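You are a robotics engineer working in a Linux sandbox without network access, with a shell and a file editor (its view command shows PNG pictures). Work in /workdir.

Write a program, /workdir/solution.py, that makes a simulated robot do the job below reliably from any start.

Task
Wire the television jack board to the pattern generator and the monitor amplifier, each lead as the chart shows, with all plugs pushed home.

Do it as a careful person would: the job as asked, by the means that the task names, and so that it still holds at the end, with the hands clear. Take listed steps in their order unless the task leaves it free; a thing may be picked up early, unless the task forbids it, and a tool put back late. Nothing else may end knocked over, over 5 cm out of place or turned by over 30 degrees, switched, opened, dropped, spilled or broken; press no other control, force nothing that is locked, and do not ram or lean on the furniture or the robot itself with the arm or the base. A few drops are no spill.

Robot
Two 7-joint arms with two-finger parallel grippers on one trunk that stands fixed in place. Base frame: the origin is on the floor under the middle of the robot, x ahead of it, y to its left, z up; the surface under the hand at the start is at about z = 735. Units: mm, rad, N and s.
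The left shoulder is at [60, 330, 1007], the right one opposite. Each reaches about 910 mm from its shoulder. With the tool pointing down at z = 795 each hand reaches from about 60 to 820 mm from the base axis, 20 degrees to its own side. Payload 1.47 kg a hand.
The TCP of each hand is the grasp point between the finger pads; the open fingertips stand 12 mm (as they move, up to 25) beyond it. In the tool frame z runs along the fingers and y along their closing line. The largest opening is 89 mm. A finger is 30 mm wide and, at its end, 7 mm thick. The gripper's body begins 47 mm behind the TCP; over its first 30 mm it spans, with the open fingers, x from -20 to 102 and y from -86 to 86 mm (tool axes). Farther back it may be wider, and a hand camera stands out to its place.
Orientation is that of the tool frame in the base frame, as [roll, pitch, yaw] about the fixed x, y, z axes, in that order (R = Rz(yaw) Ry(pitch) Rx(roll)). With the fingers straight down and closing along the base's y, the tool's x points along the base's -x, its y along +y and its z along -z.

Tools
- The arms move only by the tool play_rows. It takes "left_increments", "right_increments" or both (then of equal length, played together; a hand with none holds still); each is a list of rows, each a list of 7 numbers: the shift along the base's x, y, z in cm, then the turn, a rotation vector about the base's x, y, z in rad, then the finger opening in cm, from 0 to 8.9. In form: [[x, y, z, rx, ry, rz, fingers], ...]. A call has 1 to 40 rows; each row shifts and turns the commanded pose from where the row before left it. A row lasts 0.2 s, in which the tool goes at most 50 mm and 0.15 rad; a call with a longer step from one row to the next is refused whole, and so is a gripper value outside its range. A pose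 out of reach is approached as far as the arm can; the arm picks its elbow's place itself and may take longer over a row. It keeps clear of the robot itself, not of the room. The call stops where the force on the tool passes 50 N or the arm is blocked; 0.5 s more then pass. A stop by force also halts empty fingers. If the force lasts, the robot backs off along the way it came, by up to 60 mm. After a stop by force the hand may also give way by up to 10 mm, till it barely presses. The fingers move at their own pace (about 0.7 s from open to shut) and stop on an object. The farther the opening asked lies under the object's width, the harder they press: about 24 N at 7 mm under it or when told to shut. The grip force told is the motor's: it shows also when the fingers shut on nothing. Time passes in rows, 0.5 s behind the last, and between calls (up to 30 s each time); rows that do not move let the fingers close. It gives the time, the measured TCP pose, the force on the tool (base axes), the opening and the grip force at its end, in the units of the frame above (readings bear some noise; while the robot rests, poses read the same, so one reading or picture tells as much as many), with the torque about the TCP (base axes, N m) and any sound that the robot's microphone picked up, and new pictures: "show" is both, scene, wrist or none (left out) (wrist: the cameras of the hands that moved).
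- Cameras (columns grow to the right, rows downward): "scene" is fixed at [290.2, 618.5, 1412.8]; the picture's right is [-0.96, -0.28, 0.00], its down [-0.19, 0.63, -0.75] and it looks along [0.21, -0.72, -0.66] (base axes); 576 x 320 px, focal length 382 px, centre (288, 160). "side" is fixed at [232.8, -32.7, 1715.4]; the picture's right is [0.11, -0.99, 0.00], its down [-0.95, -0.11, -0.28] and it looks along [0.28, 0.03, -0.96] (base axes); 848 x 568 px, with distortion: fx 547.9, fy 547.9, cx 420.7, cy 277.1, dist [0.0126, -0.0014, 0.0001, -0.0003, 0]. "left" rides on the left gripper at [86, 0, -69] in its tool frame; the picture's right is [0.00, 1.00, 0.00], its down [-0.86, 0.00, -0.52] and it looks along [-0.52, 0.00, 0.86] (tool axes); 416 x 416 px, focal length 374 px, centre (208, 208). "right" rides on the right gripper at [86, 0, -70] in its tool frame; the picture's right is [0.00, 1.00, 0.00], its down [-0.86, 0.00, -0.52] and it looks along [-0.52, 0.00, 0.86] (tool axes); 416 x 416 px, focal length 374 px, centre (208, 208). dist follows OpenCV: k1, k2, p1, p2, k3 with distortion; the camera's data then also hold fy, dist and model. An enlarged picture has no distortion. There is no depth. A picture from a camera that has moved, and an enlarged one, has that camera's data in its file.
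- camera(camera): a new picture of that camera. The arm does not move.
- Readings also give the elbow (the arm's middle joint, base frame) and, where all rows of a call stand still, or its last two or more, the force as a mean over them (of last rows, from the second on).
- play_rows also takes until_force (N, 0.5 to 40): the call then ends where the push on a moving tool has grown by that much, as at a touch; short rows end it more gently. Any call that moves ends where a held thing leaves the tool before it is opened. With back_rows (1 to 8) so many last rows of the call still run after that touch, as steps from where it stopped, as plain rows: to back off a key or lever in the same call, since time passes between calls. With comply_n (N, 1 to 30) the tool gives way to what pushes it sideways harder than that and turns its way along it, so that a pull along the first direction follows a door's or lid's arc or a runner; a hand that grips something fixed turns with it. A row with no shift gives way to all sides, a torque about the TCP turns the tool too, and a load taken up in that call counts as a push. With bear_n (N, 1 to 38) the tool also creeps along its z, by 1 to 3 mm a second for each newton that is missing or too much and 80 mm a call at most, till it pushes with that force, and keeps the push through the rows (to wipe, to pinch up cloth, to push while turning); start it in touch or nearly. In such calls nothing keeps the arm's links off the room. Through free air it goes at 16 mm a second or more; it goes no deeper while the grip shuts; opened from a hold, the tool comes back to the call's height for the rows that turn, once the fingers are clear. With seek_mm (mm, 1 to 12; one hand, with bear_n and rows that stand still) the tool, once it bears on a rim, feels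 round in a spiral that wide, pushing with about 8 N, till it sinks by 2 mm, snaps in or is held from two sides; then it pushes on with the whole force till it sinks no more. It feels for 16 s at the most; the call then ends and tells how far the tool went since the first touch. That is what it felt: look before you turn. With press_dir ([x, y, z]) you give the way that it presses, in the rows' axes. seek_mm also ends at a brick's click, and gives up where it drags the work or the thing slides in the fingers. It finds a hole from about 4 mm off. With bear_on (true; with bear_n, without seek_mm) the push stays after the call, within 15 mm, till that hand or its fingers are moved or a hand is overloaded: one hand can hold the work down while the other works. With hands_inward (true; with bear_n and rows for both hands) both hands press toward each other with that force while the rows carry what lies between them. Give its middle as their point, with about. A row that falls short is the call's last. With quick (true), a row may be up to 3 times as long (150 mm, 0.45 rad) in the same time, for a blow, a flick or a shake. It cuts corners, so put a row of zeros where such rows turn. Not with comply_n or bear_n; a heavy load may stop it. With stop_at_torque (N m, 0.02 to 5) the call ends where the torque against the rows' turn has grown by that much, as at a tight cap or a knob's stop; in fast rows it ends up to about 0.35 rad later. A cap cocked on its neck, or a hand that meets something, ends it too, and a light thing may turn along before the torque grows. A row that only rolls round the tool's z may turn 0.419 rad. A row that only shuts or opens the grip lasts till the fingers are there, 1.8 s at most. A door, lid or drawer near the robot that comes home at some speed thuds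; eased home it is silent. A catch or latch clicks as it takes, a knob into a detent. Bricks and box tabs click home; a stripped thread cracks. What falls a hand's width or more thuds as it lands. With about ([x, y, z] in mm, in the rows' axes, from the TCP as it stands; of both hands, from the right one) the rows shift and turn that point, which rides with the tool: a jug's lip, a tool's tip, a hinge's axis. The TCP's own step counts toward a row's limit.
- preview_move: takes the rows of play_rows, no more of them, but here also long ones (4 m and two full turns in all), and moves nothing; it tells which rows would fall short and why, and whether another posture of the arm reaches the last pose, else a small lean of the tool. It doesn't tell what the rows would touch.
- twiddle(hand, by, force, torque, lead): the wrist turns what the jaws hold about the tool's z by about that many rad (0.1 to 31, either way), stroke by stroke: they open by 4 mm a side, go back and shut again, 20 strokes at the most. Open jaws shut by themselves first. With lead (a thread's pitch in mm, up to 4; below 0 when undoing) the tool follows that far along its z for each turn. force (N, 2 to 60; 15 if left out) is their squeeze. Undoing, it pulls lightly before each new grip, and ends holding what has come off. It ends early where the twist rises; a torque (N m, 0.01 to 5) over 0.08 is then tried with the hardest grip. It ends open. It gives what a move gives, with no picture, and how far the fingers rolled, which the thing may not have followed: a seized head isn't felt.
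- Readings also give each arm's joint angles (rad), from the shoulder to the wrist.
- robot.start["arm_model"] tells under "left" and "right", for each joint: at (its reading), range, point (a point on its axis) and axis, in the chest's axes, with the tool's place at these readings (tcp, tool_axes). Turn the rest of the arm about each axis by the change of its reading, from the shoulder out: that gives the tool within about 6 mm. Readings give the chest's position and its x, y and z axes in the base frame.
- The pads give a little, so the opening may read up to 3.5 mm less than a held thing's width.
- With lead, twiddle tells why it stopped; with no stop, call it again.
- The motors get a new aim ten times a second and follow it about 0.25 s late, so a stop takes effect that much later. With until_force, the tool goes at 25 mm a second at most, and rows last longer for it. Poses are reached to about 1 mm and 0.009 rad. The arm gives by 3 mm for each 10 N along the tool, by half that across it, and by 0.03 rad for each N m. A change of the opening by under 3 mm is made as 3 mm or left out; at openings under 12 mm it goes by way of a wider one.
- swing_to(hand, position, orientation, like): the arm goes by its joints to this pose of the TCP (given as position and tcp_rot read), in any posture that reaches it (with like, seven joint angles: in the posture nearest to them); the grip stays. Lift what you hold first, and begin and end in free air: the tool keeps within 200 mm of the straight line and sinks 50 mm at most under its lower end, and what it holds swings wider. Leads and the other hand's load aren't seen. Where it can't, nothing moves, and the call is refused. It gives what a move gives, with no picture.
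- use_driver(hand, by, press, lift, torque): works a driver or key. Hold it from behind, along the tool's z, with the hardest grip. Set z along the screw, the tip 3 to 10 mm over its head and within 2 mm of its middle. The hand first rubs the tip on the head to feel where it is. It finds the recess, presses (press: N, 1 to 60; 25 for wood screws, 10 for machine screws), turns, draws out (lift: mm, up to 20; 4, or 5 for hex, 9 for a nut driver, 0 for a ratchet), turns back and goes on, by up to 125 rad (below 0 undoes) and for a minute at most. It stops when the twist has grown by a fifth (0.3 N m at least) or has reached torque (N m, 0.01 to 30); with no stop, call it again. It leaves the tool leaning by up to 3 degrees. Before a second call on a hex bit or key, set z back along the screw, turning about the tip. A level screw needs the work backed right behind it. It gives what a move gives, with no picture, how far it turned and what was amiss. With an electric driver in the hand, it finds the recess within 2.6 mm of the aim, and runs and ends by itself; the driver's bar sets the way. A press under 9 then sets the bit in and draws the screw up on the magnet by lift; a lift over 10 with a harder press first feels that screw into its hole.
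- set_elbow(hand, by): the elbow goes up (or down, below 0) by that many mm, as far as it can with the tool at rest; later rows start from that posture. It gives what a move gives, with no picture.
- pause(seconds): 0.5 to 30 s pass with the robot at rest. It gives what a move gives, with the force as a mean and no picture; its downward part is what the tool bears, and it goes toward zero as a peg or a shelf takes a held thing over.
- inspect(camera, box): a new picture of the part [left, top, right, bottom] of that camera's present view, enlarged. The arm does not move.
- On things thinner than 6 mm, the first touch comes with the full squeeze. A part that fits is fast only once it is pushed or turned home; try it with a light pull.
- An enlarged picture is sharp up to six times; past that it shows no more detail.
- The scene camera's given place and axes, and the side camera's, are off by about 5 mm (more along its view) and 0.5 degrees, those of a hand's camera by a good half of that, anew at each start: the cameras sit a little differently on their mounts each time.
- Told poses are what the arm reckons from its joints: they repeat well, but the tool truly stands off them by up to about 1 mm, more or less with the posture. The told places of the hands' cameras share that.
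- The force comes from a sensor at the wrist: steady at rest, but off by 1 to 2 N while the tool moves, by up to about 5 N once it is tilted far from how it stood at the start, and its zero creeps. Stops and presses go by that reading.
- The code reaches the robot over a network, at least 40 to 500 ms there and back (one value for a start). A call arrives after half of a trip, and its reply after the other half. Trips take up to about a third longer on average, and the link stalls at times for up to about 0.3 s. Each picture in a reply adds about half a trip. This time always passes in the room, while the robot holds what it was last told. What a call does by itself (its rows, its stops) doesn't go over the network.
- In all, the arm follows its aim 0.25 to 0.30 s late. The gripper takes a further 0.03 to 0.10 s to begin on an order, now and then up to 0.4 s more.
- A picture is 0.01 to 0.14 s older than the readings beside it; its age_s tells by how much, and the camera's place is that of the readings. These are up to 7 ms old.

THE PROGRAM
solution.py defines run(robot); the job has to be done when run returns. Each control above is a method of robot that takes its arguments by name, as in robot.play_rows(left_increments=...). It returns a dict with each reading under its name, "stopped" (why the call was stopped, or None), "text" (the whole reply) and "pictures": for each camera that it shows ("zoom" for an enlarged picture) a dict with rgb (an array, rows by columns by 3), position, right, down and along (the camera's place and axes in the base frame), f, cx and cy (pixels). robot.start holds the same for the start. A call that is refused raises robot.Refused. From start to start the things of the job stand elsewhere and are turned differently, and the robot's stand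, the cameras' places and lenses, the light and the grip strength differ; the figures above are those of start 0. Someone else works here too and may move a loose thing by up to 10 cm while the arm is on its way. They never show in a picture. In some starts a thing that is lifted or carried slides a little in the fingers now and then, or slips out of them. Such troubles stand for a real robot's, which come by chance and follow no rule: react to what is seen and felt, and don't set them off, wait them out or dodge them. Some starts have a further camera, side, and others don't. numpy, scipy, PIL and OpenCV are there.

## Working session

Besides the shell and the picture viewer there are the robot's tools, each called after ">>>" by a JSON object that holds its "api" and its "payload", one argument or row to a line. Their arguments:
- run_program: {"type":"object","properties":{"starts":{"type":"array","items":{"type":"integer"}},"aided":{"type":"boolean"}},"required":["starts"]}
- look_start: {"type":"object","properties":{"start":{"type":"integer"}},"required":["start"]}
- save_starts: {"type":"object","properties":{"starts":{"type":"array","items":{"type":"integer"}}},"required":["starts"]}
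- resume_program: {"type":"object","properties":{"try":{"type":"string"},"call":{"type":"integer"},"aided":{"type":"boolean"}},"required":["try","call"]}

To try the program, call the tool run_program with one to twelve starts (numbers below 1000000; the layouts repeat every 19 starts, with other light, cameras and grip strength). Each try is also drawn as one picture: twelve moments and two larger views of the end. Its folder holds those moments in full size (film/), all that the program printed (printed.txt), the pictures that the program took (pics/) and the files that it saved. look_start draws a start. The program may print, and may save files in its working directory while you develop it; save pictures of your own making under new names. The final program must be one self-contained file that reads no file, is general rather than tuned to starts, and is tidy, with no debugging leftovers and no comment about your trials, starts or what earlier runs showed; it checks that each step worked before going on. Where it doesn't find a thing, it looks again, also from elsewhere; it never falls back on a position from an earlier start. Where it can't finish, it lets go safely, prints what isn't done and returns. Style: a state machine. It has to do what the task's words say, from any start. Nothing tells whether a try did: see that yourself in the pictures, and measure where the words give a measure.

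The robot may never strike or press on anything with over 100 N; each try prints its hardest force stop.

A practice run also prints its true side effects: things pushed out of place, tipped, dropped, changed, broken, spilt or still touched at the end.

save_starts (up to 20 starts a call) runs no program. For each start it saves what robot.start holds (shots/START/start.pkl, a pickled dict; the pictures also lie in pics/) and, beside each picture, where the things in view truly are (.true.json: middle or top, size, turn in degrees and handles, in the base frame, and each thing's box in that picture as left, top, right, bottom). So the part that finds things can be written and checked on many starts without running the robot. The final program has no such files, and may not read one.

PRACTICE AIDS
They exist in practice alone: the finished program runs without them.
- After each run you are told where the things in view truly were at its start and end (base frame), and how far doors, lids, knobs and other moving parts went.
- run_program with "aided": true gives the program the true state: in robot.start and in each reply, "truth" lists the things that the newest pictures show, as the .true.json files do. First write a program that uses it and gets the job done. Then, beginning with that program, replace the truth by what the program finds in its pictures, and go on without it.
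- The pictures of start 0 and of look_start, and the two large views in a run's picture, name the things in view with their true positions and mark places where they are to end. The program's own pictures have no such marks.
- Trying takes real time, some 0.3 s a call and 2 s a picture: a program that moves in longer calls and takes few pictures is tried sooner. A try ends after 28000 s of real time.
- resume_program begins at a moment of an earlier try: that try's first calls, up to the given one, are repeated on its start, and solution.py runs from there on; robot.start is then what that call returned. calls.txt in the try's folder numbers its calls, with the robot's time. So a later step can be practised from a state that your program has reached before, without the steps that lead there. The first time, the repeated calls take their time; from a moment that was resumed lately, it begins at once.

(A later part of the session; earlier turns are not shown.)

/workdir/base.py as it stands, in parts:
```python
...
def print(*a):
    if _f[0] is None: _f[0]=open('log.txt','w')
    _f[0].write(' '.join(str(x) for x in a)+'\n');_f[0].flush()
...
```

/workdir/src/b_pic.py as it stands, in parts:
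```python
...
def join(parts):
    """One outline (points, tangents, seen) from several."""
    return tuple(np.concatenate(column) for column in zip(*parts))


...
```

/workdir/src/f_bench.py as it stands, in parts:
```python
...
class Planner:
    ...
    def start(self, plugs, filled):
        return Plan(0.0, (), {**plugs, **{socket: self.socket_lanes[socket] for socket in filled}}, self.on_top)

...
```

>>> {"api": "run_program", "payload": {
  "starts": [192,202,203,205,206,207,200,201,204,208,190,195]
}}

```text
start 192: the program ran to its end; ended at 1445 s after 765 calls; force stops 0; side effects: none; picture: runs/026_start192/film.png
truly, at the start (base frame, mm): yellow patch lead middle [498.0, 192.0, 748.0]; yellow patch plug middle [623.0, 214.0, 752.0], turned -90.0 degrees; yellow patch plug middle [623.0, 170.0, 752.0], turned -90.0 degrees; white patch lead middle [498.0, -132.0, 748.0]; white patch plug middle [622.0, -110.0, 752.0], turned -90.0 degrees; white patch plug middle [622.0, -154.0, 752.0], turned -90.0 degrees; red patch lead middle [498.0, 300.0, 748.0]; red patch plug middle [623.0, 322.0, 752.0], turned -90.0 degrees; red patch plug middle [623.0, 278.0, 752.0], turned -90.0 degrees; green patch lead middle [498.0, -24.0, 748.0]; green patch plug middle [622.0, -2.0, 752.0], turned -90.0 degrees; green patch plug middle [622.0, -46.0, 752.0], turned -90.0 degrees; grey patch lead middle [498.0, 84.0, 748.0]; grey patch plug middle [623.0, 106.0, 752.0], turned -90.0 degrees; grey patch plug middle [623.0, 62.0, 752.0], turned -90.0 degrees; blue patch lead middle [498.0, -240.0, 748.0]
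truly, at the end (base frame, mm): yellow patch lead middle [555.0, 184.0, 766.0]; yellow patch plug middle [673.0, 255.0, 788.0], turned -90.0 degrees; yellow patch plug middle [673.0, 108.0, 788.0], turned -90.0 degrees; white patch lead middle [566.0, 149.0, 766.0]; white patch plug middle [673.0, 80.0, 788.0], turned -90.0 degrees; white patch plug middle [673.0, 223.0, 788.0], turned -90.0 degrees; red patch lead middle [564.0, 121.0, 768.0]; red patch plug middle [673.0, 52.0, 788.0], turned -90.0 degrees; red patch plug middle [673.0, 191.0, 788.0], turned -90.0 degrees; green patch lead middle [561.0, -91.0, 767.0]; green patch plug middle [673.0, 8.0, 788.0], turned -90.0 degrees; green patch plug middle [673.0, -195.0, 788.0], turned -90.0 degrees; grey patch lead middle [560.0, -71.0, 768.0]; grey patch plug middle [673.0, -131.0, 788.0], turned -90.0 degrees; grey patch plug middle [673.0, -20.0, 788.0], turned -90.0 degrees; blue patch lead middle [562.0, -105.0, 766.0]
All twelve plugs are home.

start 202: the program ran to its end; ended at 1381 s after 765 calls; force stops 0; side effects: none; picture: runs/026_start202/film.png
truly, at the start (base frame, mm): yellow patch lead middle [448.0, 92.0, 748.0]; yellow patch plug middle [573.0, 114.0, 752.0], turned -90.0 degrees; yellow patch plug middle [573.0, 70.0, 752.0], turned -90.0 degrees; white patch lead middle [448.0, -232.0, 748.0]; white patch plug middle [572.0, -210.0, 752.0], turned -90.0 degrees; white patch plug middle [572.0, -254.0, 752.0], turned -90.0 degrees; red patch lead middle [448.0, 200.0, 748.0]; red patch plug middle [573.0, 222.0, 752.0], turned -90.0 degrees; red patch plug middle [573.0, 178.0, 752.0], turned -90.0 degrees; green patch lead middle [448.0, -124.0,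 748.0]; green patch plug middle [572.0, -102.0, 752.0], turned -90.0 degrees; green patch plug middle [572.0, -146.0, 752.0], turned -90.0 degrees; grey patch lead middle [448.0, -16.0, 748.0]; grey patch plug middle [572.0, 6.0, 752.0], turned -90.0 degrees; grey patch plug middle [572.0, -38.0, 752.0], turned -90.0 degrees; blue patch lead middle [448.0, -340.0, 748.0]
truly, at the end (base frame, mm): yellow patch lead middle [506.0, 86.0, 765.0]; yellow patch plug middle [623.0, 155.0, 788.0], turned -90.0 degrees; yellow patch plug middle [623.0, 8.0, 788.0], turned -90.0 degrees; white patch lead middle [516.0, 48.0, 765.0]; white patch plug middle [623.0, -20.0, 788.0], turned -90.0 degrees; white patch plug middle [623.0, 123.0, 788.0], turned -90.0 degrees; red patch lead middle [515.0, 21.0, 767.0]; red patch plug middle [623.0, -48.0, 788.0], turned -90.0 degrees; red patch plug middle [623.0, 91.0, 788.0], turned -90.0 degrees; green patch lead middle [511.0, -192.0, 767.0]; green patch plug middle [623.0, -92.0, 788.0], turned -90.0 degrees; green patch plug middle [623.0, -295.0, 788.0], turned -90.0 degrees; grey patch lead middle [511.0, -176.0, 766.0]; grey patch plug middle [623.0, -231.0, 788.0], turned -90.0 degrees; grey patch plug middle [623.0, -120.0, 788.0], turned -90.0 degrees; blue patch lead middle [511.0, -210.0, 768.0]
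All twelve plugs are home.

start 203: the program ran to its end; ended at 1368 s after 745 calls; force stops 0; side effects: none; picture: runs/026_start203/film.png
truly, at the start (base frame, mm): yellow patch lead middle [448.0, 92.0, 748.0]; yellow patch plug middle [573.0, 114.0, 752.0], turned -90.0 degrees; yellow patch plug middle [573.0, 70.0, 752.0], turned -90.0 degrees; white patch lead middle [448.0, -232.0, 748.0]; white patch plug middle [572.0, -210.0, 752.0], turned -90.0 degrees; white patch plug middle [572.0, -254.0, 752.0], turned -90.0 degrees; red patch lead middle [448.0, 200.0, 748.0]; red patch plug middle [573.0, 222.0, 752.0], turned -90.0 degrees; red patch plug middle [573.0, 178.0, 752.0], turned -90.0 degrees; green patch lead middle [448.0, -124.0, 748.0]; green patch plug middle [572.0, -102.0, 752.0], turned -90.0 degrees; green patch plug middle [572.0, -146.0, 752.0], turned -90.0 degrees; grey patch lead middle [448.0, -16.0, 748.0]; grey patch plug middle [572.0, 6.0, 752.0], turned -90.0 degrees; grey patch plug middle [572.0, -38.0, 752.0], turned -90.0 degrees; blue patch lead middle [448.0, -340.0, 748.0]
truly, at the end (base frame, mm): yellow patch lead middle [505.0, 84.0, 765.0]; yellow patch plug middle [623.0, 155.0, 788.0], turned -90.0 degrees; yellow patch plug middle [623.0, 8.0, 788.0], turned -90.0 degrees; white patch lead middle [518.0, 55.0, 768.0]; white patch plug middle [623.0, -20.0, 788.0], turned -90.0 degrees; white patch plug middle [623.0, 123.0, 788.0], turned -90.0 degrees; red patch lead middle [514.0, 22.0, 768.0]; red patch plug middle [623.0, -48.0, 788.0], turned -90.0 degrees; red patch plug middle [623.0, 91.0, 788.0], turned -90.0 degrees; green patch lead middle [511.0, -191.0, 767.0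]; green patch plug middle [623.0, -92.0, 788.0], turned -90.0 degrees; green patch plug middle [623.0, -295.0, 788.0], turned -90.0 degrees; grey patch lead middle [510.0, -171.0, 768.0]; grey patch plug middle [623.0, -231.0, 788.0], turned -90.0 degrees; grey patch plug middle [623.0, -120.0, 788.0], turned -90.0 degrees; blue patch lead middle [512.0, -204.0, 766.0]
All twelve plugs are home.

start 205: the program ran to its end; ended at 1393 s after 780 calls; force stops 0; side effects: none; picture: runs/026_start205/film.png
truly, at the start (base frame, mm): yellow patch lead middle [498.0, 192.0, 748.0]; yellow patch plug middle [623.0, 214.0, 752.0], turned -90.0 degrees; yellow patch plug middle [623.0, 170.0, 752.0], turned -90.0 degrees; white patch lead middle [498.0, -132.0, 748.0]; white patch plug middle [622.0, -110.0, 752.0], turned -90.0 degrees; white patch plug middle [622.0, -154.0, 752.0], turned -90.0 degrees; red patch lead middle [498.0, 300.0, 748.0]; red patch plug middle [623.0, 322.0, 752.0], turned -90.0 degrees; red patch plug middle [623.0, 278.0, 752.0], turned -90.0 degrees; green patch lead middle [498.0, -24.0, 748.0]; green patch plug middle [622.0, -2.0, 752.0], turned -90.0 degrees; green patch plug middle [622.0, -46.0, 752.0], turned -90.0 degrees; grey patch lead middle [498.0, 84.0, 748.0]; grey patch plug middle [623.0, 106.0, 752.0], turned -90.0 degrees; grey patch plug middle [623.0, 62.0, 752.0], turned -90.0 degrees; blue patch lead middle [498.0, -240.0, 748.0]
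truly, at the end (base frame, mm): yellow patch lead middle [555.0, 185.0, 766.0]; yellow patch plug middle [673.0, 255.0, 788.0], turned -90.0 degrees; yellow patch plug middle [673.0, 108.0, 788.0], turned -90.0 degrees; white patch lead middle [566.0, 148.0, 766.0]; white patch plug middle [673.0, 80.0, 788.0], turned -90.0 degrees; white patch plug middle [673.0, 223.0, 788.0], turned -90.0 degrees; red patch lead middle [564.0, 121.0, 768.0]; red patch plug middle [673.0, 52.0, 788.0], turned -90.0 degrees; red patch plug middle [673.0, 191.0, 788.0], turned -90.0 degrees; green patch lead middle [561.0, -91.0, 767.0]; green patch plug middle [673.0, 8.0, 788.0], turned -90.0 degrees; green patch plug middle [673.0, -195.0, 788.0], turned -90.0 degrees; grey patch lead middle [560.0, -72.0, 768.0]; grey patch plug middle [673.0, -131.0, 788.0], turned -90.0 degrees; grey patch plug middle [673.0, -20.0, 788.0], turned -90.0 degrees; blue patch lead middle [562.0, -105.0, 766.0]
All twelve plugs are home.

start 206: the program ran to its end; ended at 1357 s after 763 calls; force stops 0; side effects: none; picture: runs/026_start206/film.png
truly, at the start (base frame, mm): yellow patch lead middle [498.0, 142.0, 748.0]; yellow patch plug middle [623.0, 164.0, 752.0], turned -90.0 degrees; yellow patch plug middle [623.0, 120.0, 752.0], turned -90.0 degrees; white patch lead middle [498.0, -182.0, 748.0]; white patch plug middle [622.0, -160.0, 752.0], turned -90.0 degrees; white patch plug middle [622.0, -204.0, 752.0], turned -90.0 degrees; red patch lead middle [498.0, 250.0, 748.0]; red patch plug middle [623.0, 272.0, 752.0], turned -90.0 degrees; red patch plug middle [623.0, 228.0, 752.0], turned -90.0 degrees; green patch lead middle [498.0, -74.0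, 748.0]; green patch plug middle [622.0, -52.0, 752.0], turned -90.0 degrees; green patch plug middle [622.0, -96.0, 752.0], turned -90.0 degrees; grey patch lead middle [498.0, 34.0, 748.0]; grey patch plug middle [623.0, 56.0, 752.0], turned -90.0 degrees; grey patch plug middle [622.0, 12.0, 752.0], turned -90.0 degrees; blue patch lead middle [498.0, -290.0, 748.0]
truly, at the end (base frame, mm): yellow patch lead middle [555.0, 134.0, 766.0]; yellow patch plug middle [673.0, 205.0, 788.0], turned -90.0 degrees; yellow patch plug middle [673.0, 58.0, 788.0], turned -90.0 degrees; white patch lead middle [566.0, 98.0, 766.0]; white patch plug middle [673.0, 30.0, 788.0], turned -90.0 degrees; white patch plug middle [673.0, 173.0, 788.0], turned -90.0 degrees; red patch lead middle [564.0, 71.0, 768.0]; red patch plug middle [673.0, 2.0, 788.0], turned -90.0 degrees; red patch plug middle [673.0, 141.0, 788.0], turned -90.0 degrees; green patch lead middle [561.0, -141.0, 767.0]; green patch plug middle [673.0, -42.0, 788.0], turned -90.0 degrees; green patch plug middle [673.0, -245.0, 788.0], turned -90.0 degrees; grey patch lead middle [560.0, -122.0, 768.0]; grey patch plug middle [673.0, -181.0, 788.0], turned -90.0 degrees; grey patch plug middle [673.0, -70.0, 788.0], turned -90.0 degrees; blue patch lead middle [562.0, -155.0, 766.0]
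All twelve plugs are home.

start 207: the program ran to its end; ended at 1449 s after 745 calls; force stops 0; side effects: none; picture: runs/026_start207/film.png
truly, at the start (base frame, mm): yellow patch lead middle [495.0, 195.0, 748.0]; yellow patch plug middle [619.0, 218.0, 752.0], turned -90.0 degrees; yellow patch plug middle [620.0, 174.0, 752.0], turned -90.0 degrees; white patch lead middle [496.0, -129.0, 748.0]; white patch plug middle [621.0, -106.0, 752.0], turned -90.0 degrees; white patch plug middle [621.0, -150.0, 752.0], turned -90.0 degrees; red patch lead middle [494.0, 303.0, 748.0]; red patch plug middle [619.0, 326.0, 752.0], turned -90.0 degrees; red patch plug middle [619.0, 282.0, 752.0], turned -90.0 degrees; green patch lead middle [496.0, -21.0, 748.0]; green patch plug middle [620.0, 2.0, 752.0], turned -90.0 degrees; green patch plug middle [621.0, -42.0, 752.0], turned -90.0 degrees; grey patch lead middle [495.0, 87.0, 748.0]; grey patch plug middle [620.0, 110.0, 752.0], turned -90.0 degrees; grey patch plug middle [620.0, 66.0, 752.0], turned -90.0 degrees; blue patch lead middle [497.0, -237.0, 748.0]
truly, at the end (base frame, mm): yellow patch lead middle [552.0, 188.0, 766.0]; yellow patch plug middle [669.0, 259.0, 788.0], turned -90.0 degrees; yellow patch plug middle [671.0, 112.0, 788.0], turned -90.0 degrees; white patch lead middle [563.0, 153.0, 766.0]; white patch plug middle [671.0, 84.0, 788.0], turned -90.0 degrees; white patch plug middle [670.0, 227.0, 788.0], turned -90.0 degrees; red patch lead middle [562.0, 125.0, 768.0]; red patch plug middle [671.0, 56.0, 788.0], turned -90.0 degrees; red patch plug middle [670.0, 195.0, 788.0], turned -90.0 degrees; green patch lead middle [559.0, -88.0, 767.0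]; green patch plug middle [671.0, 12.0, 788.0], turned -90.0 degrees; green patch plug middle [671.0, -191.0, 788.0], turned -90.0 degrees; grey patch lead middle [559.0, -68.0, 767.0]; grey patch plug middle [671.0, -127.0, 788.0], turned -90.0 degrees; grey patch plug middle [671.0, -16.0, 788.0], turned -90.0 degrees; blue patch lead middle [560.0, -101.0, 766.0]
All twelve plugs are home.

start 200: the program ran to its end; ended at 1450 s after 743 calls; force stops 0; side effects: none; picture: runs/026_start200/film.png
truly, at the start (base frame, mm): yellow patch lead middle [398.0, 42.0, 748.0]; yellow patch plug middle [523.0, 64.0, 752.0], turned -90.0 degrees; yellow patch plug middle [522.0, 20.0, 752.0], turned -90.0 degrees; white patch lead middle [398.0, -282.0, 748.0]; white patch plug middle [522.0, -260.0, 752.0], turned -90.0 degrees; white patch plug middle [522.0, -304.0, 752.0], turned -90.0 degrees; red patch lead middle [398.0, 150.0, 748.0]; red patch plug middle [523.0, 172.0, 752.0], turned -90.0 degrees; red patch plug middle [523.0, 128.0, 752.0], turned -90.0 degrees; green patch lead middle [398.0, -174.0, 748.0]; green patch plug middle [522.0, -152.0, 752.0], turned -90.0 degrees; green patch plug middle [522.0, -196.0, 752.0], turned -90.0 degrees; grey patch lead middle [398.0, -66.0, 748.0]; grey patch plug middle [522.0, -44.0, 752.0], turned -90.0 degrees; grey patch plug middle [522.0, -88.0, 752.0], turned -90.0 degrees; blue patch lead middle [398.0, -390.0, 748.0]
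truly, at the end (base frame, mm): yellow patch lead middle [455.0, 34.0, 766.0]; yellow patch plug middle [573.0, 105.0, 788.0], turned -90.0 degrees; yellow patch plug middle [573.0, -42.0, 788.0], turned -90.0 degrees; white patch lead middle [466.0, -2.0, 766.0]; white patch plug middle [573.0, -70.0, 788.0], turned -90.0 degrees; white patch plug middle [573.0, 73.0, 788.0], turned -90.0 degrees; red patch lead middle [464.0, -28.0, 768.0]; red patch plug middle [573.0, -98.0, 788.0], turned -90.0 degrees; red patch plug middle [573.0, 41.0, 788.0], turned -90.0 degrees; green patch lead middle [461.0, -241.0, 767.0]; green patch plug middle [573.0, -142.0, 788.0], turned -90.0 degrees; green patch plug middle [573.0, -345.0, 788.0], turned -90.0 degrees; grey patch lead middle [461.0, -221.0, 767.0]; grey patch plug middle [573.0, -281.0, 788.0], turned -90.0 degrees; grey patch plug middle [573.0, -170.0, 788.0], turned -90.0 degrees; blue patch lead middle [462.0, -254.0, 766.0]
All twelve plugs are home.

start 201: the program ran to its end; ended at 1209 s after 719 calls; force stops 0; side effects: none; picture: runs/026_start201/film.png
truly, at the start (base frame, mm): yellow patch lead middle [398.0, 92.0, 748.0]; yellow patch plug middle [523.0, 114.0, 752.0], turned -90.0 degrees; yellow patch plug middle [523.0, 70.0, 752.0], turned -90.0 degrees; white patch lead middle [398.0, -232.0, 748.0]; white patch plug middle [522.0, -210.0, 752.0], turned -90.0 degrees; white patch plug middle [522.0, -254.0, 752.0], turned -90.0 degrees; red patch lead middle [398.0, 200.0, 748.0]; red patch plug middle [523.0, 222.0, 752.0], turned -90.0 degrees; red patch plug middle [523.0, 178.0, 752.0], turned -90.0 degrees; green patch lead middle [398.0, -124.0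, 748.0]; green patch plug middle [522.0, -102.0, 752.0], turned -90.0 degrees; green patch plug middle [522.0, -146.0, 752.0], turned -90.0 degrees; grey patch lead middle [398.0, -16.0, 748.0]; grey patch plug middle [522.0, 6.0, 752.0], turned -90.0 degrees; grey patch plug middle [522.0, -38.0, 752.0], turned -90.0 degrees; blue patch lead middle [398.0, -340.0, 748.0]
truly, at the end (base frame, mm): yellow patch lead middle [455.0, 85.0, 766.0]; yellow patch plug middle [573.0, 155.0, 788.0], turned -90.0 degrees; yellow patch plug middle [573.0, 8.0, 788.0], turned -90.0 degrees; white patch lead middle [466.0, 49.0, 766.0]; white patch plug middle [573.0, -20.0, 788.0], turned -90.0 degrees; white patch plug middle [573.0, 123.0, 788.0], turned -90.0 degrees; red patch lead middle [464.0, 21.0, 768.0]; red patch plug middle [573.0, -48.0, 788.0], turned -90.0 degrees; red patch plug middle [573.0, 91.0, 788.0], turned -90.0 degrees; green patch lead middle [461.0, -191.0, 767.0]; green patch plug middle [573.0, -92.0, 788.0], turned -90.0 degrees; green patch plug middle [573.0, -295.0, 788.0], turned -90.0 degrees; grey patch lead middle [461.0, -171.0, 767.0]; grey patch plug middle [573.0, -231.0, 788.0], turned -90.0 degrees; grey patch plug middle [573.0, -120.0, 788.0], turned -90.0 degrees; blue patch lead middle [462.0, -204.0, 766.0]
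All twelve plugs are home.

start 204: the program ran to its end; ended at 1304 s after 728 calls; force stops 0; side effects: none; picture: runs/026_start204/film.png
truly, at the start (base frame, mm): yellow patch lead middle [448.0, 42.0, 748.0]; yellow patch plug middle [573.0, 64.0, 752.0], turned -90.0 degrees; yellow patch plug middle [572.0, 20.0, 752.0], turned -90.0 degrees; white patch lead middle [448.0, -282.0, 748.0]; white patch plug middle [572.0, -260.0, 752.0], turned -90.0 degrees; white patch plug middle [572.0, -304.0, 752.0], turned -90.0 degrees; red patch lead middle [448.0, 150.0, 748.0]; red patch plug middle [573.0, 172.0, 752.0], turned -90.0 degrees; red patch plug middle [573.0, 128.0, 752.0], turned -90.0 degrees; green patch lead middle [448.0, -174.0, 748.0]; green patch plug middle [572.0, -152.0, 752.0], turned -90.0 degrees; green patch plug middle [572.0, -196.0, 752.0], turned -90.0 degrees; grey patch lead middle [448.0, -66.0, 748.0]; grey patch plug middle [572.0, -44.0, 752.0], turned -90.0 degrees; grey patch plug middle [572.0, -88.0, 752.0], turned -90.0 degrees; blue patch lead middle [448.0, -390.0, 748.0]
truly, at the end (base frame, mm): yellow patch lead middle [505.0, 35.0, 766.0]; yellow patch plug middle [623.0, 105.0, 788.0], turned -90.0 degrees; yellow patch plug middle [623.0, -42.0, 788.0], turned -90.0 degrees; white patch lead middle [515.0, -2.0, 766.0]; white patch plug middle [623.0, -70.0, 788.0], turned -90.0 degrees; white patch plug middle [623.0, 73.0, 788.0], turned -90.0 degrees; red patch lead middle [514.0, -29.0, 768.0]; red patch plug middle [623.0, -98.0, 788.0], turned -90.0 degrees; red patch plug middle [623.0, 41.0, 788.0], turned -90.0 degrees; green patch lead middle [511.0, -242.0,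 767.0]; green patch plug middle [623.0, -142.0, 788.0], turned -90.0 degrees; green patch plug middle [623.0, -345.0, 788.0], turned -90.0 degrees; grey patch lead middle [511.0, -226.0, 766.0]; grey patch plug middle [623.0, -281.0, 788.0], turned -90.0 degrees; grey patch plug middle [623.0, -170.0, 788.0], turned -90.0 degrees; blue patch lead middle [511.0, -259.0, 768.0]
All twelve plugs are home.

start 208: the program ran to its end; ended at 1243 s after 755 calls; force stops 0; side effects: none; picture: runs/026_start208/film.png
truly, at the start (base frame, mm): yellow patch lead middle [348.0, 142.0, 748.0]; yellow patch plug middle [473.0, 164.0, 752.0], turned -90.0 degrees; yellow patch plug middle [473.0, 120.0, 752.0], turned -90.0 degrees; white patch lead middle [348.0, -182.0, 748.0]; white patch plug middle [472.0, -160.0, 752.0], turned -90.0 degrees; white patch plug middle [472.0, -204.0, 752.0], turned -90.0 degrees; red patch lead middle [348.0, 250.0, 748.0]; red patch plug middle [473.0, 272.0, 752.0], turned -90.0 degrees; red patch plug middle [473.0, 228.0, 752.0], turned -90.0 degrees; green patch lead middle [348.0, -74.0, 748.0]; green patch plug middle [472.0, -52.0, 752.0], turned -90.0 degrees; green patch plug middle [472.0, -96.0, 752.0], turned -90.0 degrees; grey patch lead middle [348.0, 34.0, 748.0]; grey patch plug middle [473.0, 56.0, 752.0], turned -90.0 degrees; grey patch plug middle [472.0, 12.0, 752.0], turned -90.0 degrees; blue patch lead middle [348.0, -290.0, 748.0]
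truly, at the end (base frame, mm): yellow patch lead middle [405.0, 135.0, 766.0]; yellow patch plug middle [523.0, 205.0, 788.0], turned -90.0 degrees; yellow patch plug middle [523.0, 58.0, 788.0], turned -90.0 degrees; white patch lead middle [415.0, 98.0, 766.0]; white patch plug middle [523.0, 30.0, 788.0], turned -90.0 degrees; white patch plug middle [523.0, 173.0, 788.0], turned -90.0 degrees; red patch lead middle [414.0, 71.0, 768.0]; red patch plug middle [523.0, 2.0, 788.0], turned -90.0 degrees; red patch plug middle [523.0, 141.0, 788.0], turned -90.0 degrees; green patch lead middle [411.0, -141.0, 767.0]; green patch plug middle [523.0, -42.0, 788.0], turned -90.0 degrees; green patch plug middle [523.0, -245.0, 788.0], turned -90.0 degrees; grey patch lead middle [411.0, -121.0, 767.0]; grey patch plug middle [523.0, -181.0, 788.0], turned -90.0 degrees; grey patch plug middle [523.0, -70.0, 788.0], turned -90.0 degrees; blue patch lead middle [412.0, -154.0, 766.0]
All twelve plugs are home.

start 190: the program ran to its end; ended at 1411 s after 828 calls; force stops 0; side effects: none; picture: runs/026_start190/film.png
truly, at the start (base frame, mm): yellow patch lead middle [398.0, 142.0, 748.0]; yellow patch plug middle [523.0, 164.0, 752.0], turned -90.0 degrees; yellow patch plug middle [523.0, 120.0, 752.0], turned -90.0 degrees; white patch lead middle [398.0, -182.0, 748.0]; white patch plug middle [522.0, -160.0, 752.0], turned -90.0 degrees; white patch plug middle [522.0, -204.0, 752.0], turned -90.0 degrees; red patch lead middle [398.0, 250.0, 748.0]; red patch plug middle [523.0, 272.0, 752.0], turned -90.0 degrees; red patch plug middle [523.0, 228.0, 752.0], turned -90.0 degrees; green patch lead middle [398.0, -74.0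, 748.0]; green patch plug middle [522.0, -52.0, 752.0], turned -90.0 degrees; green patch plug middle [522.0, -96.0, 752.0], turned -90.0 degrees; grey patch lead middle [398.0, 34.0, 748.0]; grey patch plug middle [523.0, 56.0, 752.0], turned -90.0 degrees; grey patch plug middle [522.0, 12.0, 752.0], turned -90.0 degrees; blue patch lead middle [398.0, -290.0, 748.0]
truly, at the end (base frame, mm): yellow patch lead middle [455.0, 135.0, 766.0]; yellow patch plug middle [573.0, 205.0, 788.0], turned -90.0 degrees; yellow patch plug middle [573.0, 58.0, 788.0], turned -90.0 degrees; white patch lead middle [466.0, 98.0, 766.0]; white patch plug middle [573.0, 30.0, 788.0], turned -90.0 degrees; white patch plug middle [573.0, 173.0, 788.0], turned -90.0 degrees; red patch lead middle [464.0, 73.0, 768.0]; red patch plug middle [573.0, 2.0, 788.0], turned -90.0 degrees; red patch plug middle [573.0, 141.0, 788.0], turned -90.0 degrees; green patch lead middle [461.0, -141.0, 767.0]; green patch plug middle [573.0, -42.0, 788.0], turned -90.0 degrees; green patch plug middle [573.0, -245.0, 788.0], turned -90.0 degrees; grey patch lead middle [460.0, -121.0, 768.0]; grey patch plug middle [573.0, -181.0, 788.0], turned -90.0 degrees; grey patch plug middle [573.0, -70.0, 788.0], turned -90.0 degrees; blue patch lead middle [462.0, -154.0, 766.0]
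All twelve plugs are home.

start 195: the program ran to its end; ended at 1308 s after 785 calls; force stops 0; side effects: none; picture: runs/026_start195/film.png
truly, at the start (base frame, mm): yellow patch lead middle [348.0, 242.0, 748.0]; yellow patch plug middle [472.0, 264.0, 752.0], turned -90.0 degrees; yellow patch plug middle [472.0, 220.0, 752.0], turned -90.0 degrees; white patch lead middle [348.0, -82.0, 748.0]; white patch plug middle [472.0, -60.0, 752.0], turned -90.0 degrees; white patch plug middle [472.0, -104.0, 752.0], turned -90.0 degrees; red patch lead middle [348.0, 350.0, 748.0]; red patch plug middle [472.0, 372.0, 752.0], turned -90.0 degrees; red patch plug middle [472.0, 328.0, 752.0], turned -90.0 degrees; green patch lead middle [348.0, 26.0, 748.0]; green patch plug middle [472.0, 48.0, 752.0], turned -90.0 degrees; green patch plug middle [472.0, 4.0, 752.0], turned -90.0 degrees; grey patch lead middle [348.0, 134.0, 748.0]; grey patch plug middle [472.0, 156.0, 752.0], turned -90.0 degrees; grey patch plug middle [472.0, 112.0, 752.0], turned -90.0 degrees; blue patch lead middle [348.0, -190.0, 748.0]
truly, at the end (base frame, mm): yellow patch lead middle [405.0, 235.0, 766.0]; yellow patch plug middle [523.0, 305.0, 788.0], turned -90.0 degrees; yellow patch plug middle [523.0, 158.0, 788.0], turned -90.0 degrees; white patch lead middle [415.0, 198.0, 766.0]; white patch plug middle [523.0, 130.0, 788.0], turned -90.0 degrees; white patch plug middle [523.0, 273.0, 788.0], turned -90.0 degrees; red patch lead middle [414.0, 171.0, 768.0]; red patch plug middle [523.0, 102.0, 788.0], turned -90.0 degrees; red patch plug middle [523.0, 241.0, 788.0], turned -90.0 degrees; green patch lead middle [411.0, -42.0, 767.0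]; green patch plug middle [523.0, 58.0, 788.0], turned -90.0 degrees; green patch plug middle [523.0, -145.0, 788.0], turned -90.0 degrees; grey patch lead middle [411.0, -22.0, 767.0]; grey patch plug middle [523.0, -81.0, 788.0], turned -90.0 degrees; grey patch plug middle [523.0, 30.0, 788.0], turned -90.0 degrees; blue patch lead middle [412.0, -55.0, 766.0]
All twelve plugs are home.
```

View /workdir/runs/026_start190/film.png

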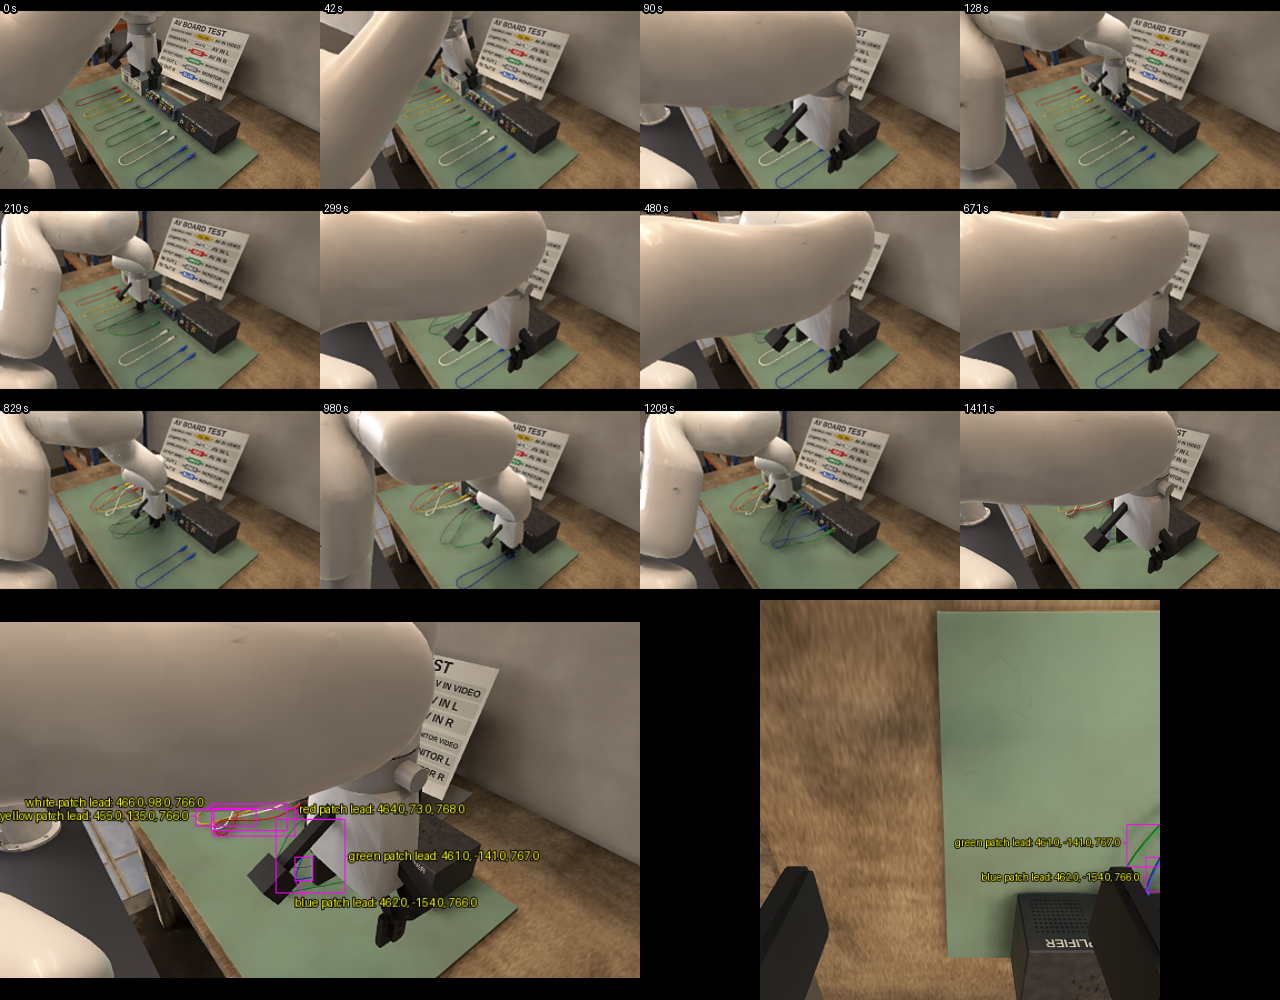

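```bash
cd /workdir; cp solution.py final_026.py; cp -r src src_026; ls runs/026_start190 runs/026_start190/film; ls runs/026_start190/pics | tail -30; head -c 1500 runs/026_start190/calls.txt; echo; tail -n 30 runs/026_start190/calls.txt | cut -c1-200
```

```text
runs/026_start190:
calls.txt
film
film.png
pics
printed.txt
solution.py

runs/026_start190/film:
00_0s.png
01_42s.png
02_90s.png
03_128s.png
04_210s.png
05_299s.png
06_480s.png
07_671s.png
08_829s.png
09_980s.png
10_1209s.png
11_1411s.png
833_zoom.json
833_zoom.png
834_zoom.json
834_zoom.png
859_zoom.json
859_zoom.png
863_zoom.json
863_zoom.png
865_zoom.json
865_zoom.png
867_zoom.json
867_zoom.png
869_zoom.json
869_zoom.png
871_zoom.json
871_zoom.png
876_zoom.json
876_zoom.png
878_zoom.json
878_zoom.png
880_zoom.json
880_zoom.png
882_zoom.json
882_zoom.png
884_zoom.json
884_zoom.png
886_zoom.json
886_zoom.png
888_zoom.json
888_zoom.png
1 1.4 s play_rows
2 1.6 s camera
3 1.8 s inspect
4 4.3 s inspect
5 8.3 s play_rows
6 8.5 s camera
7 8.7 s inspect
8 11.3 s inspect
9 15.7 s play_rows
10 16.9 s play_rows
11 17.0 s inspect
12 17.5 s inspect
13 17.7 s inspect
14 19.2 s play_rows
15 19.3 s inspect
16 19.5 s inspect
17 21.4 s play_rows
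18 22.9 s play_rows
19 23.0 s inspect
20 23.5 s inspect
21 23.7 s inspect
22 25.2 s play_rows
23 25.3 s inspect
24 25.5 s inspect
25 27.4 s play_rows
26 27.5 s camera
27 27.8 s inspect
28 30.5 s inspect
29 34.9 s play_rows
30 35.0 s camera
31 35.2 s inspect
32 37.8 s inspect
33 42.0 s play_rows
34 42.2 s camera
35 43.9 s play_rows
36 44.1 s camera
37 44.3 s inspect
38 49.2 s play_rows
39 51.4 s play_rows
40 53.5 s swing_to
41 55.9 s play_rows
42 56.1 s camera
43 57.4 s play_rows
44 57.6 s camera
45 57.8 s inspect
46 58.0 s inspect
47 60.9 s play_rows
48 61.7 s swing_to
49 63.8 s play_rows
50 65.6 s play_rows
51 65.7 s inspect
52 66.9 s inspect
53 67.2 s inspect
54 67.4 s inspect
55 69.2 s play_rows
56 70.8 s play_rows
57 72.7 s play_rows
58 72.8 s inspect
59 74.0 s inspect
60 74.2 s inspect
61 74.4 s inspect
62 76.2 s play_rows
63 78.1 s play_rows
64 79.9 s play_rows
65 80.0 s inspect
66 81.2 s inspect
67 81.4 s inspect
68 81.6 s inspect
69 83.4 s play_rows
70 86.2 s play_rows
71 89.7 s play_rows
72 91.1 s swing_to
73 93.1 s play_rows
74 95.0 s play_rows
75 95.1 s inspect
76 96.2 s inspect
77 96.4 s inspect
78 96.6 s inspect
79 98.4 s play_rows
80 100.0 s play_rows
81 101.8 s play_
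799 1374.9 s play_rows
800 1376.3 s swing_to
801 1378.9 s play_rows
802 1379.1 s inspect
803 1380.6 s play_rows
804 1380.7 s inspect
805 1382.2 s play_rows
806 1382.3 s inspect
807 1384.2 s play_rows
808 1384.3 s inspect
809 1386.0 s play_rows
810 1386.1 s inspect
811 1389.9 s play_rows
812 1393.2 s play_rows
813 1394.7 s swing_to
814 1396.7 s play_rows
815 1396.8 s inspect
816 1398.5 s play_rows
817 1398.6 s inspect
818 1400.0 s play_rows
819 1400.1 s inspect
820 1401.6 s play_rows
821 1401.7 s inspect
822 1403.8 s play_rows
823 1404.1 s inspect
824 1405.8 s play_rows
825 1405.9 s inspect
826 1407.4 s play_rows
827 1407.5 s inspect
828 1410.5 s play_rows
```

```bash
cd /workdir && python3 - <<'E'
import glob,cv2,numpy as np,os
rows=[]
for d in sorted(glob.glob('runs/026_*')):
    z=sorted(glob.glob(d+'/pics/*_zoom.png'),key=lambda p:int(os.path.basename(p).split('_')[0]))
    n=len(z); z=z[-12:]
    r=np.hstack([cv2.resize(cv2.imread(p),(150,150),interpolation=cv2.INTER_AREA) for p in z])
    cv2.putText(r,d[-3:],(2,14),0,0.5,(255,0,255),2)
    rows.append(r)
    c=[l.split()[-1] for l in open(d+'/calls.txt')]
    print(d,'zooms',n,'swings',c.count('swing_to'),'inspects',c.count('inspect'),'cameras',c.count('camera'))
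cv2.imwrite('v/fin_a.png',np.vstack(rows[:6]));cv2.imwrite('v/fin_b.png',np.vstack(rows[6:]))
E
cat runs/026_start190/pics/888_zoom.json | head -c 900
```

```text
runs/026_start190 zooms 165 swings 21 inspects 165 cameras 40
runs/026_start192 zooms 154 swings 20 inspects 154 cameras 36
runs/026_start195 zooms 163 swings 20 inspects 163 cameras 37
runs/026_start200 zooms 160 swings 19 inspects 160 cameras 34
runs/026_start201 zooms 158 swings 18 inspects 158 cameras 32
runs/026_start202 zooms 160 swings 20 inspects 160 cameras 36
runs/026_start203 zooms 158 swings 20 inspects 158 cameras 36
runs/026_start204 zooms 156 swings 19 inspects 156 cameras 34
runs/026_start205 zooms 156 swings 21 inspects 156 cameras 38
runs/026_start206 zooms 154 swings 20 inspects 154 cameras 36
runs/026_start207 zooms 154 swings 20 inspects 154 cameras 36
runs/026_start208 zooms 166 swings 19 inspects 166 cameras 38
{"position": [472.9, -213.1, 930.4], "right": [-0.0011, 1.0, -0.0007], "down": [0.8551, 0.0013, 0.5186], "along": [0.5186, 0.0, -0.8551], "f": 1233.3, "cx": 214.6, "cy": 128.8, "age_s": 0.019}
```

View /workdir/v/fin_a.png

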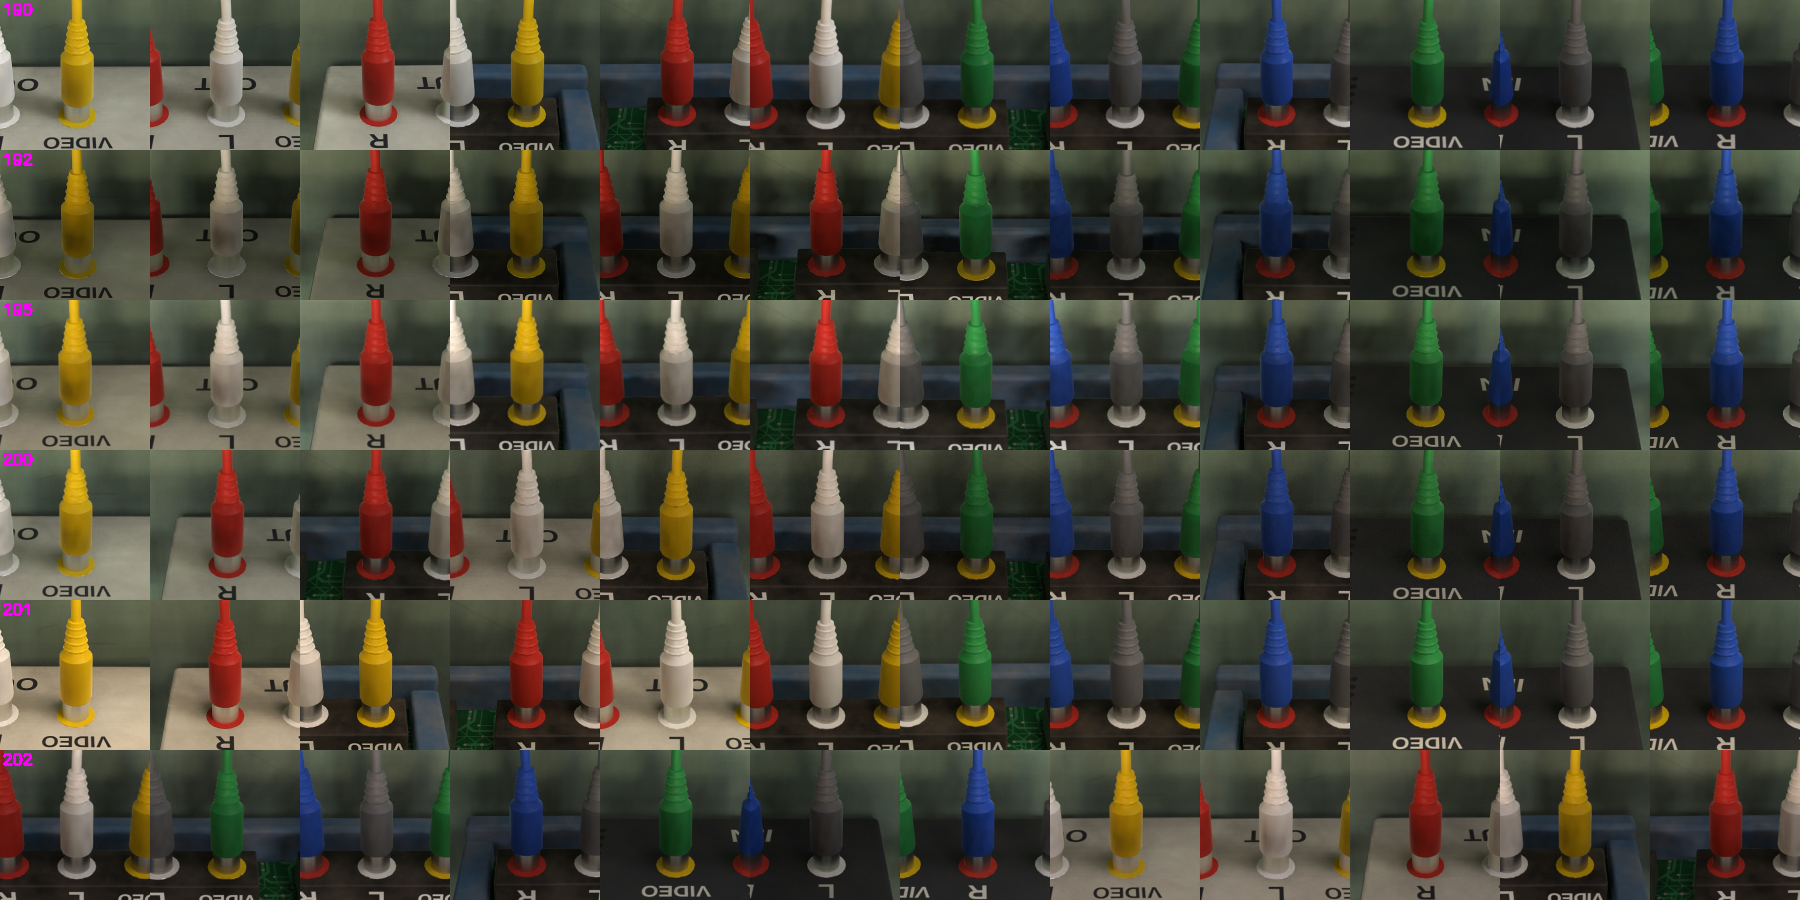

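View /workdir/v/fin_b.png

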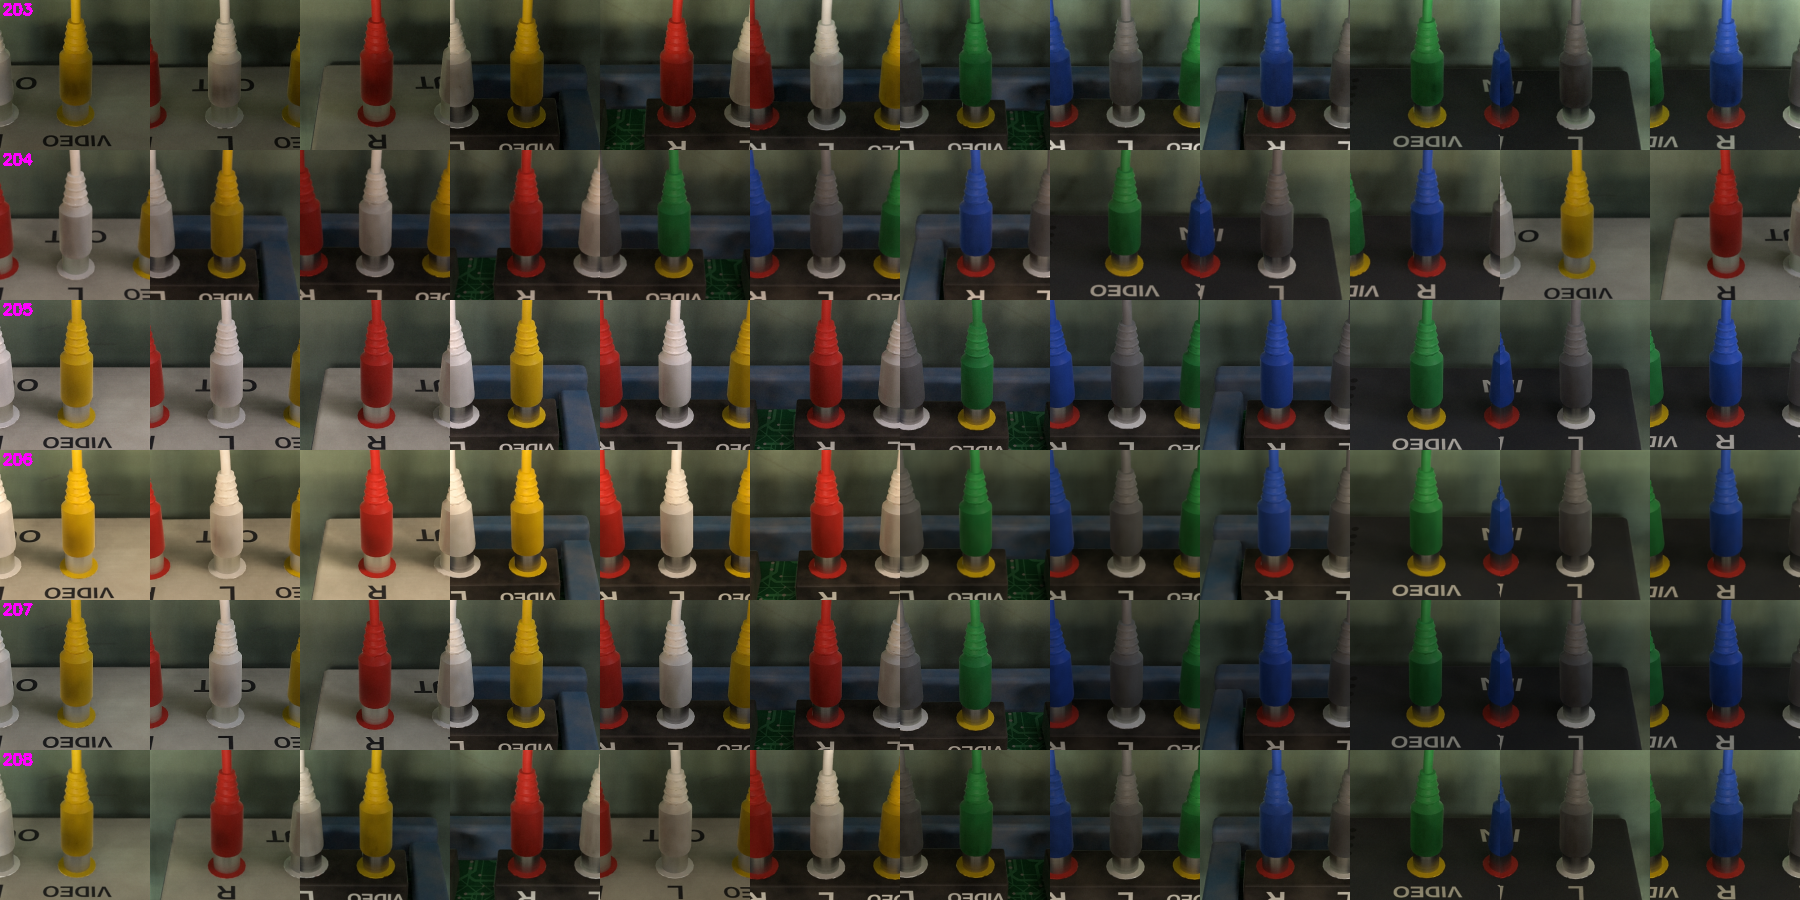

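```bash
cd /workdir && cat > t_026.py <<'E'
import glob,cv2,json,numpy as np,os,sys
def seq(d):
    out=[]
    for p in sorted(glob.glob(d+'/pics/*.json'),key=lambda p:int(os.path.basename(p).split('_')[0])):
        if 'true' in p: continue
        j=json.load(open(p)); n=os.path.basename(p)[:-5]
        if 'zoom' not in n: k='w'
        else:
            f=j['f'];z=j['position'][2]
            k='?'
            if 900<f<1100 and j['cy']<140: k='H'
            out.append((n,f,z,j['cx'],j['cy'],j['position'])); continue
        out.append((n,0,j['position'][2] if 'position' in j else 0,0,0,j.get('position')))
    return out
if __name__=='__main__':
    for s in seq('runs/026_start205')[50:80]: print(s)
E
python3 t_026.py
```

```text
('100_right', 0, 1085.9, 0, 0, [415.9, -121.0, 1085.9])
('102_left', 0, 1085.1, 0, 0, [415.7, 178.7, 1085.1])
('109_zoom', 1214.1, 930.6, 214.5, 139.8, [572.8, 9.0, 930.6])
('111_zoom', 1064.4, 945.6, 102.6, 236.5, [513.9, -26.1, 945.6])
('113_zoom', 996.1, 946.5, 352.0, 365.3, [544.9, 26.7, 946.5])
('126_zoom', 1064.4, 908.4, 199.5, -62.7, [531.1, -2.1, 908.4])
('130_zoom', 1064.4, 907.7, 199.5, -62.7, [564.2, 7.8, 907.7])
('132_zoom', 1064.4, 876.8, 199.5, -62.7, [564.3, 7.5, 876.8])
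('133_zoom', 2158.3, 876.9, 190.7, -652.9, [564.4, 7.5, 876.9])
('150_zoom', 1214.1, 930.7, 198.2, 133.2, [572.4, 7.6, 930.7])
('153_left', 0, 1086.1, 0, 0, [415.9, 179.9, 1086.1])
('155_right', 0, 1086.2, 0, 0, [416.9, -120.0, 1086.2])
('161_zoom', 1233.3, 931.0, 217.9, 132.1, [572.2, -21.1, 931.0])
('163_zoom', 983.5, 945.0, 81.6, 366.0, [547.3, 32.3, 945.0])
('165_zoom', 1079.2, 946.2, 312.0, 225.3, [514.1, 81.5, 946.2])
('178_zoom', 1064.4, 908.1, 230.8, -76.9, [532.5, 60.5, 908.1])
('181_zoom', 1064.4, 907.3, 230.8, -76.9, [565.6, -22.2, 907.3])
('183_zoom', 1064.4, 877.5, 230.8, -76.9, [566.2, -21.0, 877.5])
('184_zoom', 2158.3, 877.5, 242.7, -658.7, [566.3, -21.0, 877.5])
('208_zoom', 1233.3, 930.3, 221.2, 122.2, [572.9, -20.6, 930.3])
('211_right', 0, 1085.5, 0, 0, [416.8, -120.2, 1085.5])
('213_left', 0, 1085.6, 0, 0, [416.0, 178.7, 1085.6])
('218_zoom', 1214.1, 930.4, 204.8, 136.5, [573.1, 255.2, 930.4])
('221_zoom', 1050.0, 945.0, 75.9, 272.6, [522.6, 186.9, 945.0])
('223_zoom', 1009.1, 946.0, 351.2, 326.9, [535.4, 245.6, 946.0])
('235_zoom', 1064.4, 907.9, 199.5, -62.7, [531.0, 213.9, 907.9])
('238_zoom', 1064.4, 907.3, 199.5, -62.7, [565.4, 255.1, 907.3])
('241_zoom', 1064.4, 878.2, 199.5, -62.7, [566.5, 255.0, 878.2])
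('242_zoom', 2158.3, 878.2, 190.7, -629.8, [566.5, 255.0, 878.2])
('261_zoom', 1214.1, 931.0, 204.8, 136.5, [573.8, 255.8, 931.0])
```

```bash
cd /workdir && python3 - <<'E'
from t_026 import *
import re
ims=[]
for d in sorted(glob.glob('runs/026_*')):
    S=seq(d)
    def k(s):
        n,f,z,cx,cy,p=s
        if f==0: return ' '
        if f>1800: return 'm'
        if cy<30 and z<915: return 'H'
        if 925<z<936: return 's'
        if 940<z<952: return 'p'
        return '?'
    t=''.join(map(k,S)); i=t.index(' spp') if ' spp' in t else 0
    j=t.find(' pp '); i=min(i,j) if j>30 else i
    print(d[-3:],re.sub(' +',' ',t[i:]).replace('sppHHHms','.'))
    for m in re.finditer(r'\S+',t):
        if m.start()>i and m.group() not in ('sppHHHms','pp','s'*12,'sppHHHms'+'s'*12):
            r=[cv2.resize(cv2.imread(d+'/pics/'+s[0]+'.png'),(200,200),interpolation=cv2.INTER_AREA) for s in S[m.start():m.end()]][:8]
            r+= [np.zeros((200,200,3),np.uint8)]*(8-len(r))
            r=np.hstack(r);cv2.putText(r,d[-3:]+' '+S[m.start()][0],(2,14),0,0.5,(255,0,255),2);ims.append(r)
cv2.imwrite('v/odd.png',np.vstack(ims))
E
```

```text
190  . . . pp . . pp . . . sppH sppH . . . .ssssssssssss
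192  . . . pp . pp . pp . . . . . . .ssssssssssss
195  . . . pp . . pp . . . . . pp . .ssssssssssss
200  . . . pp . . . . . . . pp . .ssssssssssss
201  . . . pp . . . . . . . . .ssssssssssss
202  . . sppH . pp . . pp . . . . . . .ssssssssssss
203  . . . pp . . pp . . . . . pp . .ssssssssssss
204  . . . pp . . . . . . pp . . .ssssssssssss
205  . . . pp . pp . pp . . . . . pp . .ssssssssssss
206  . . . pp . pp . pp . . . . . . .ssssssssssss
207  . . . pp . pp . pp . . . . . . .ssssssssssss
208  . . . pp . . . . . . . pp . .ssssssssssss
```

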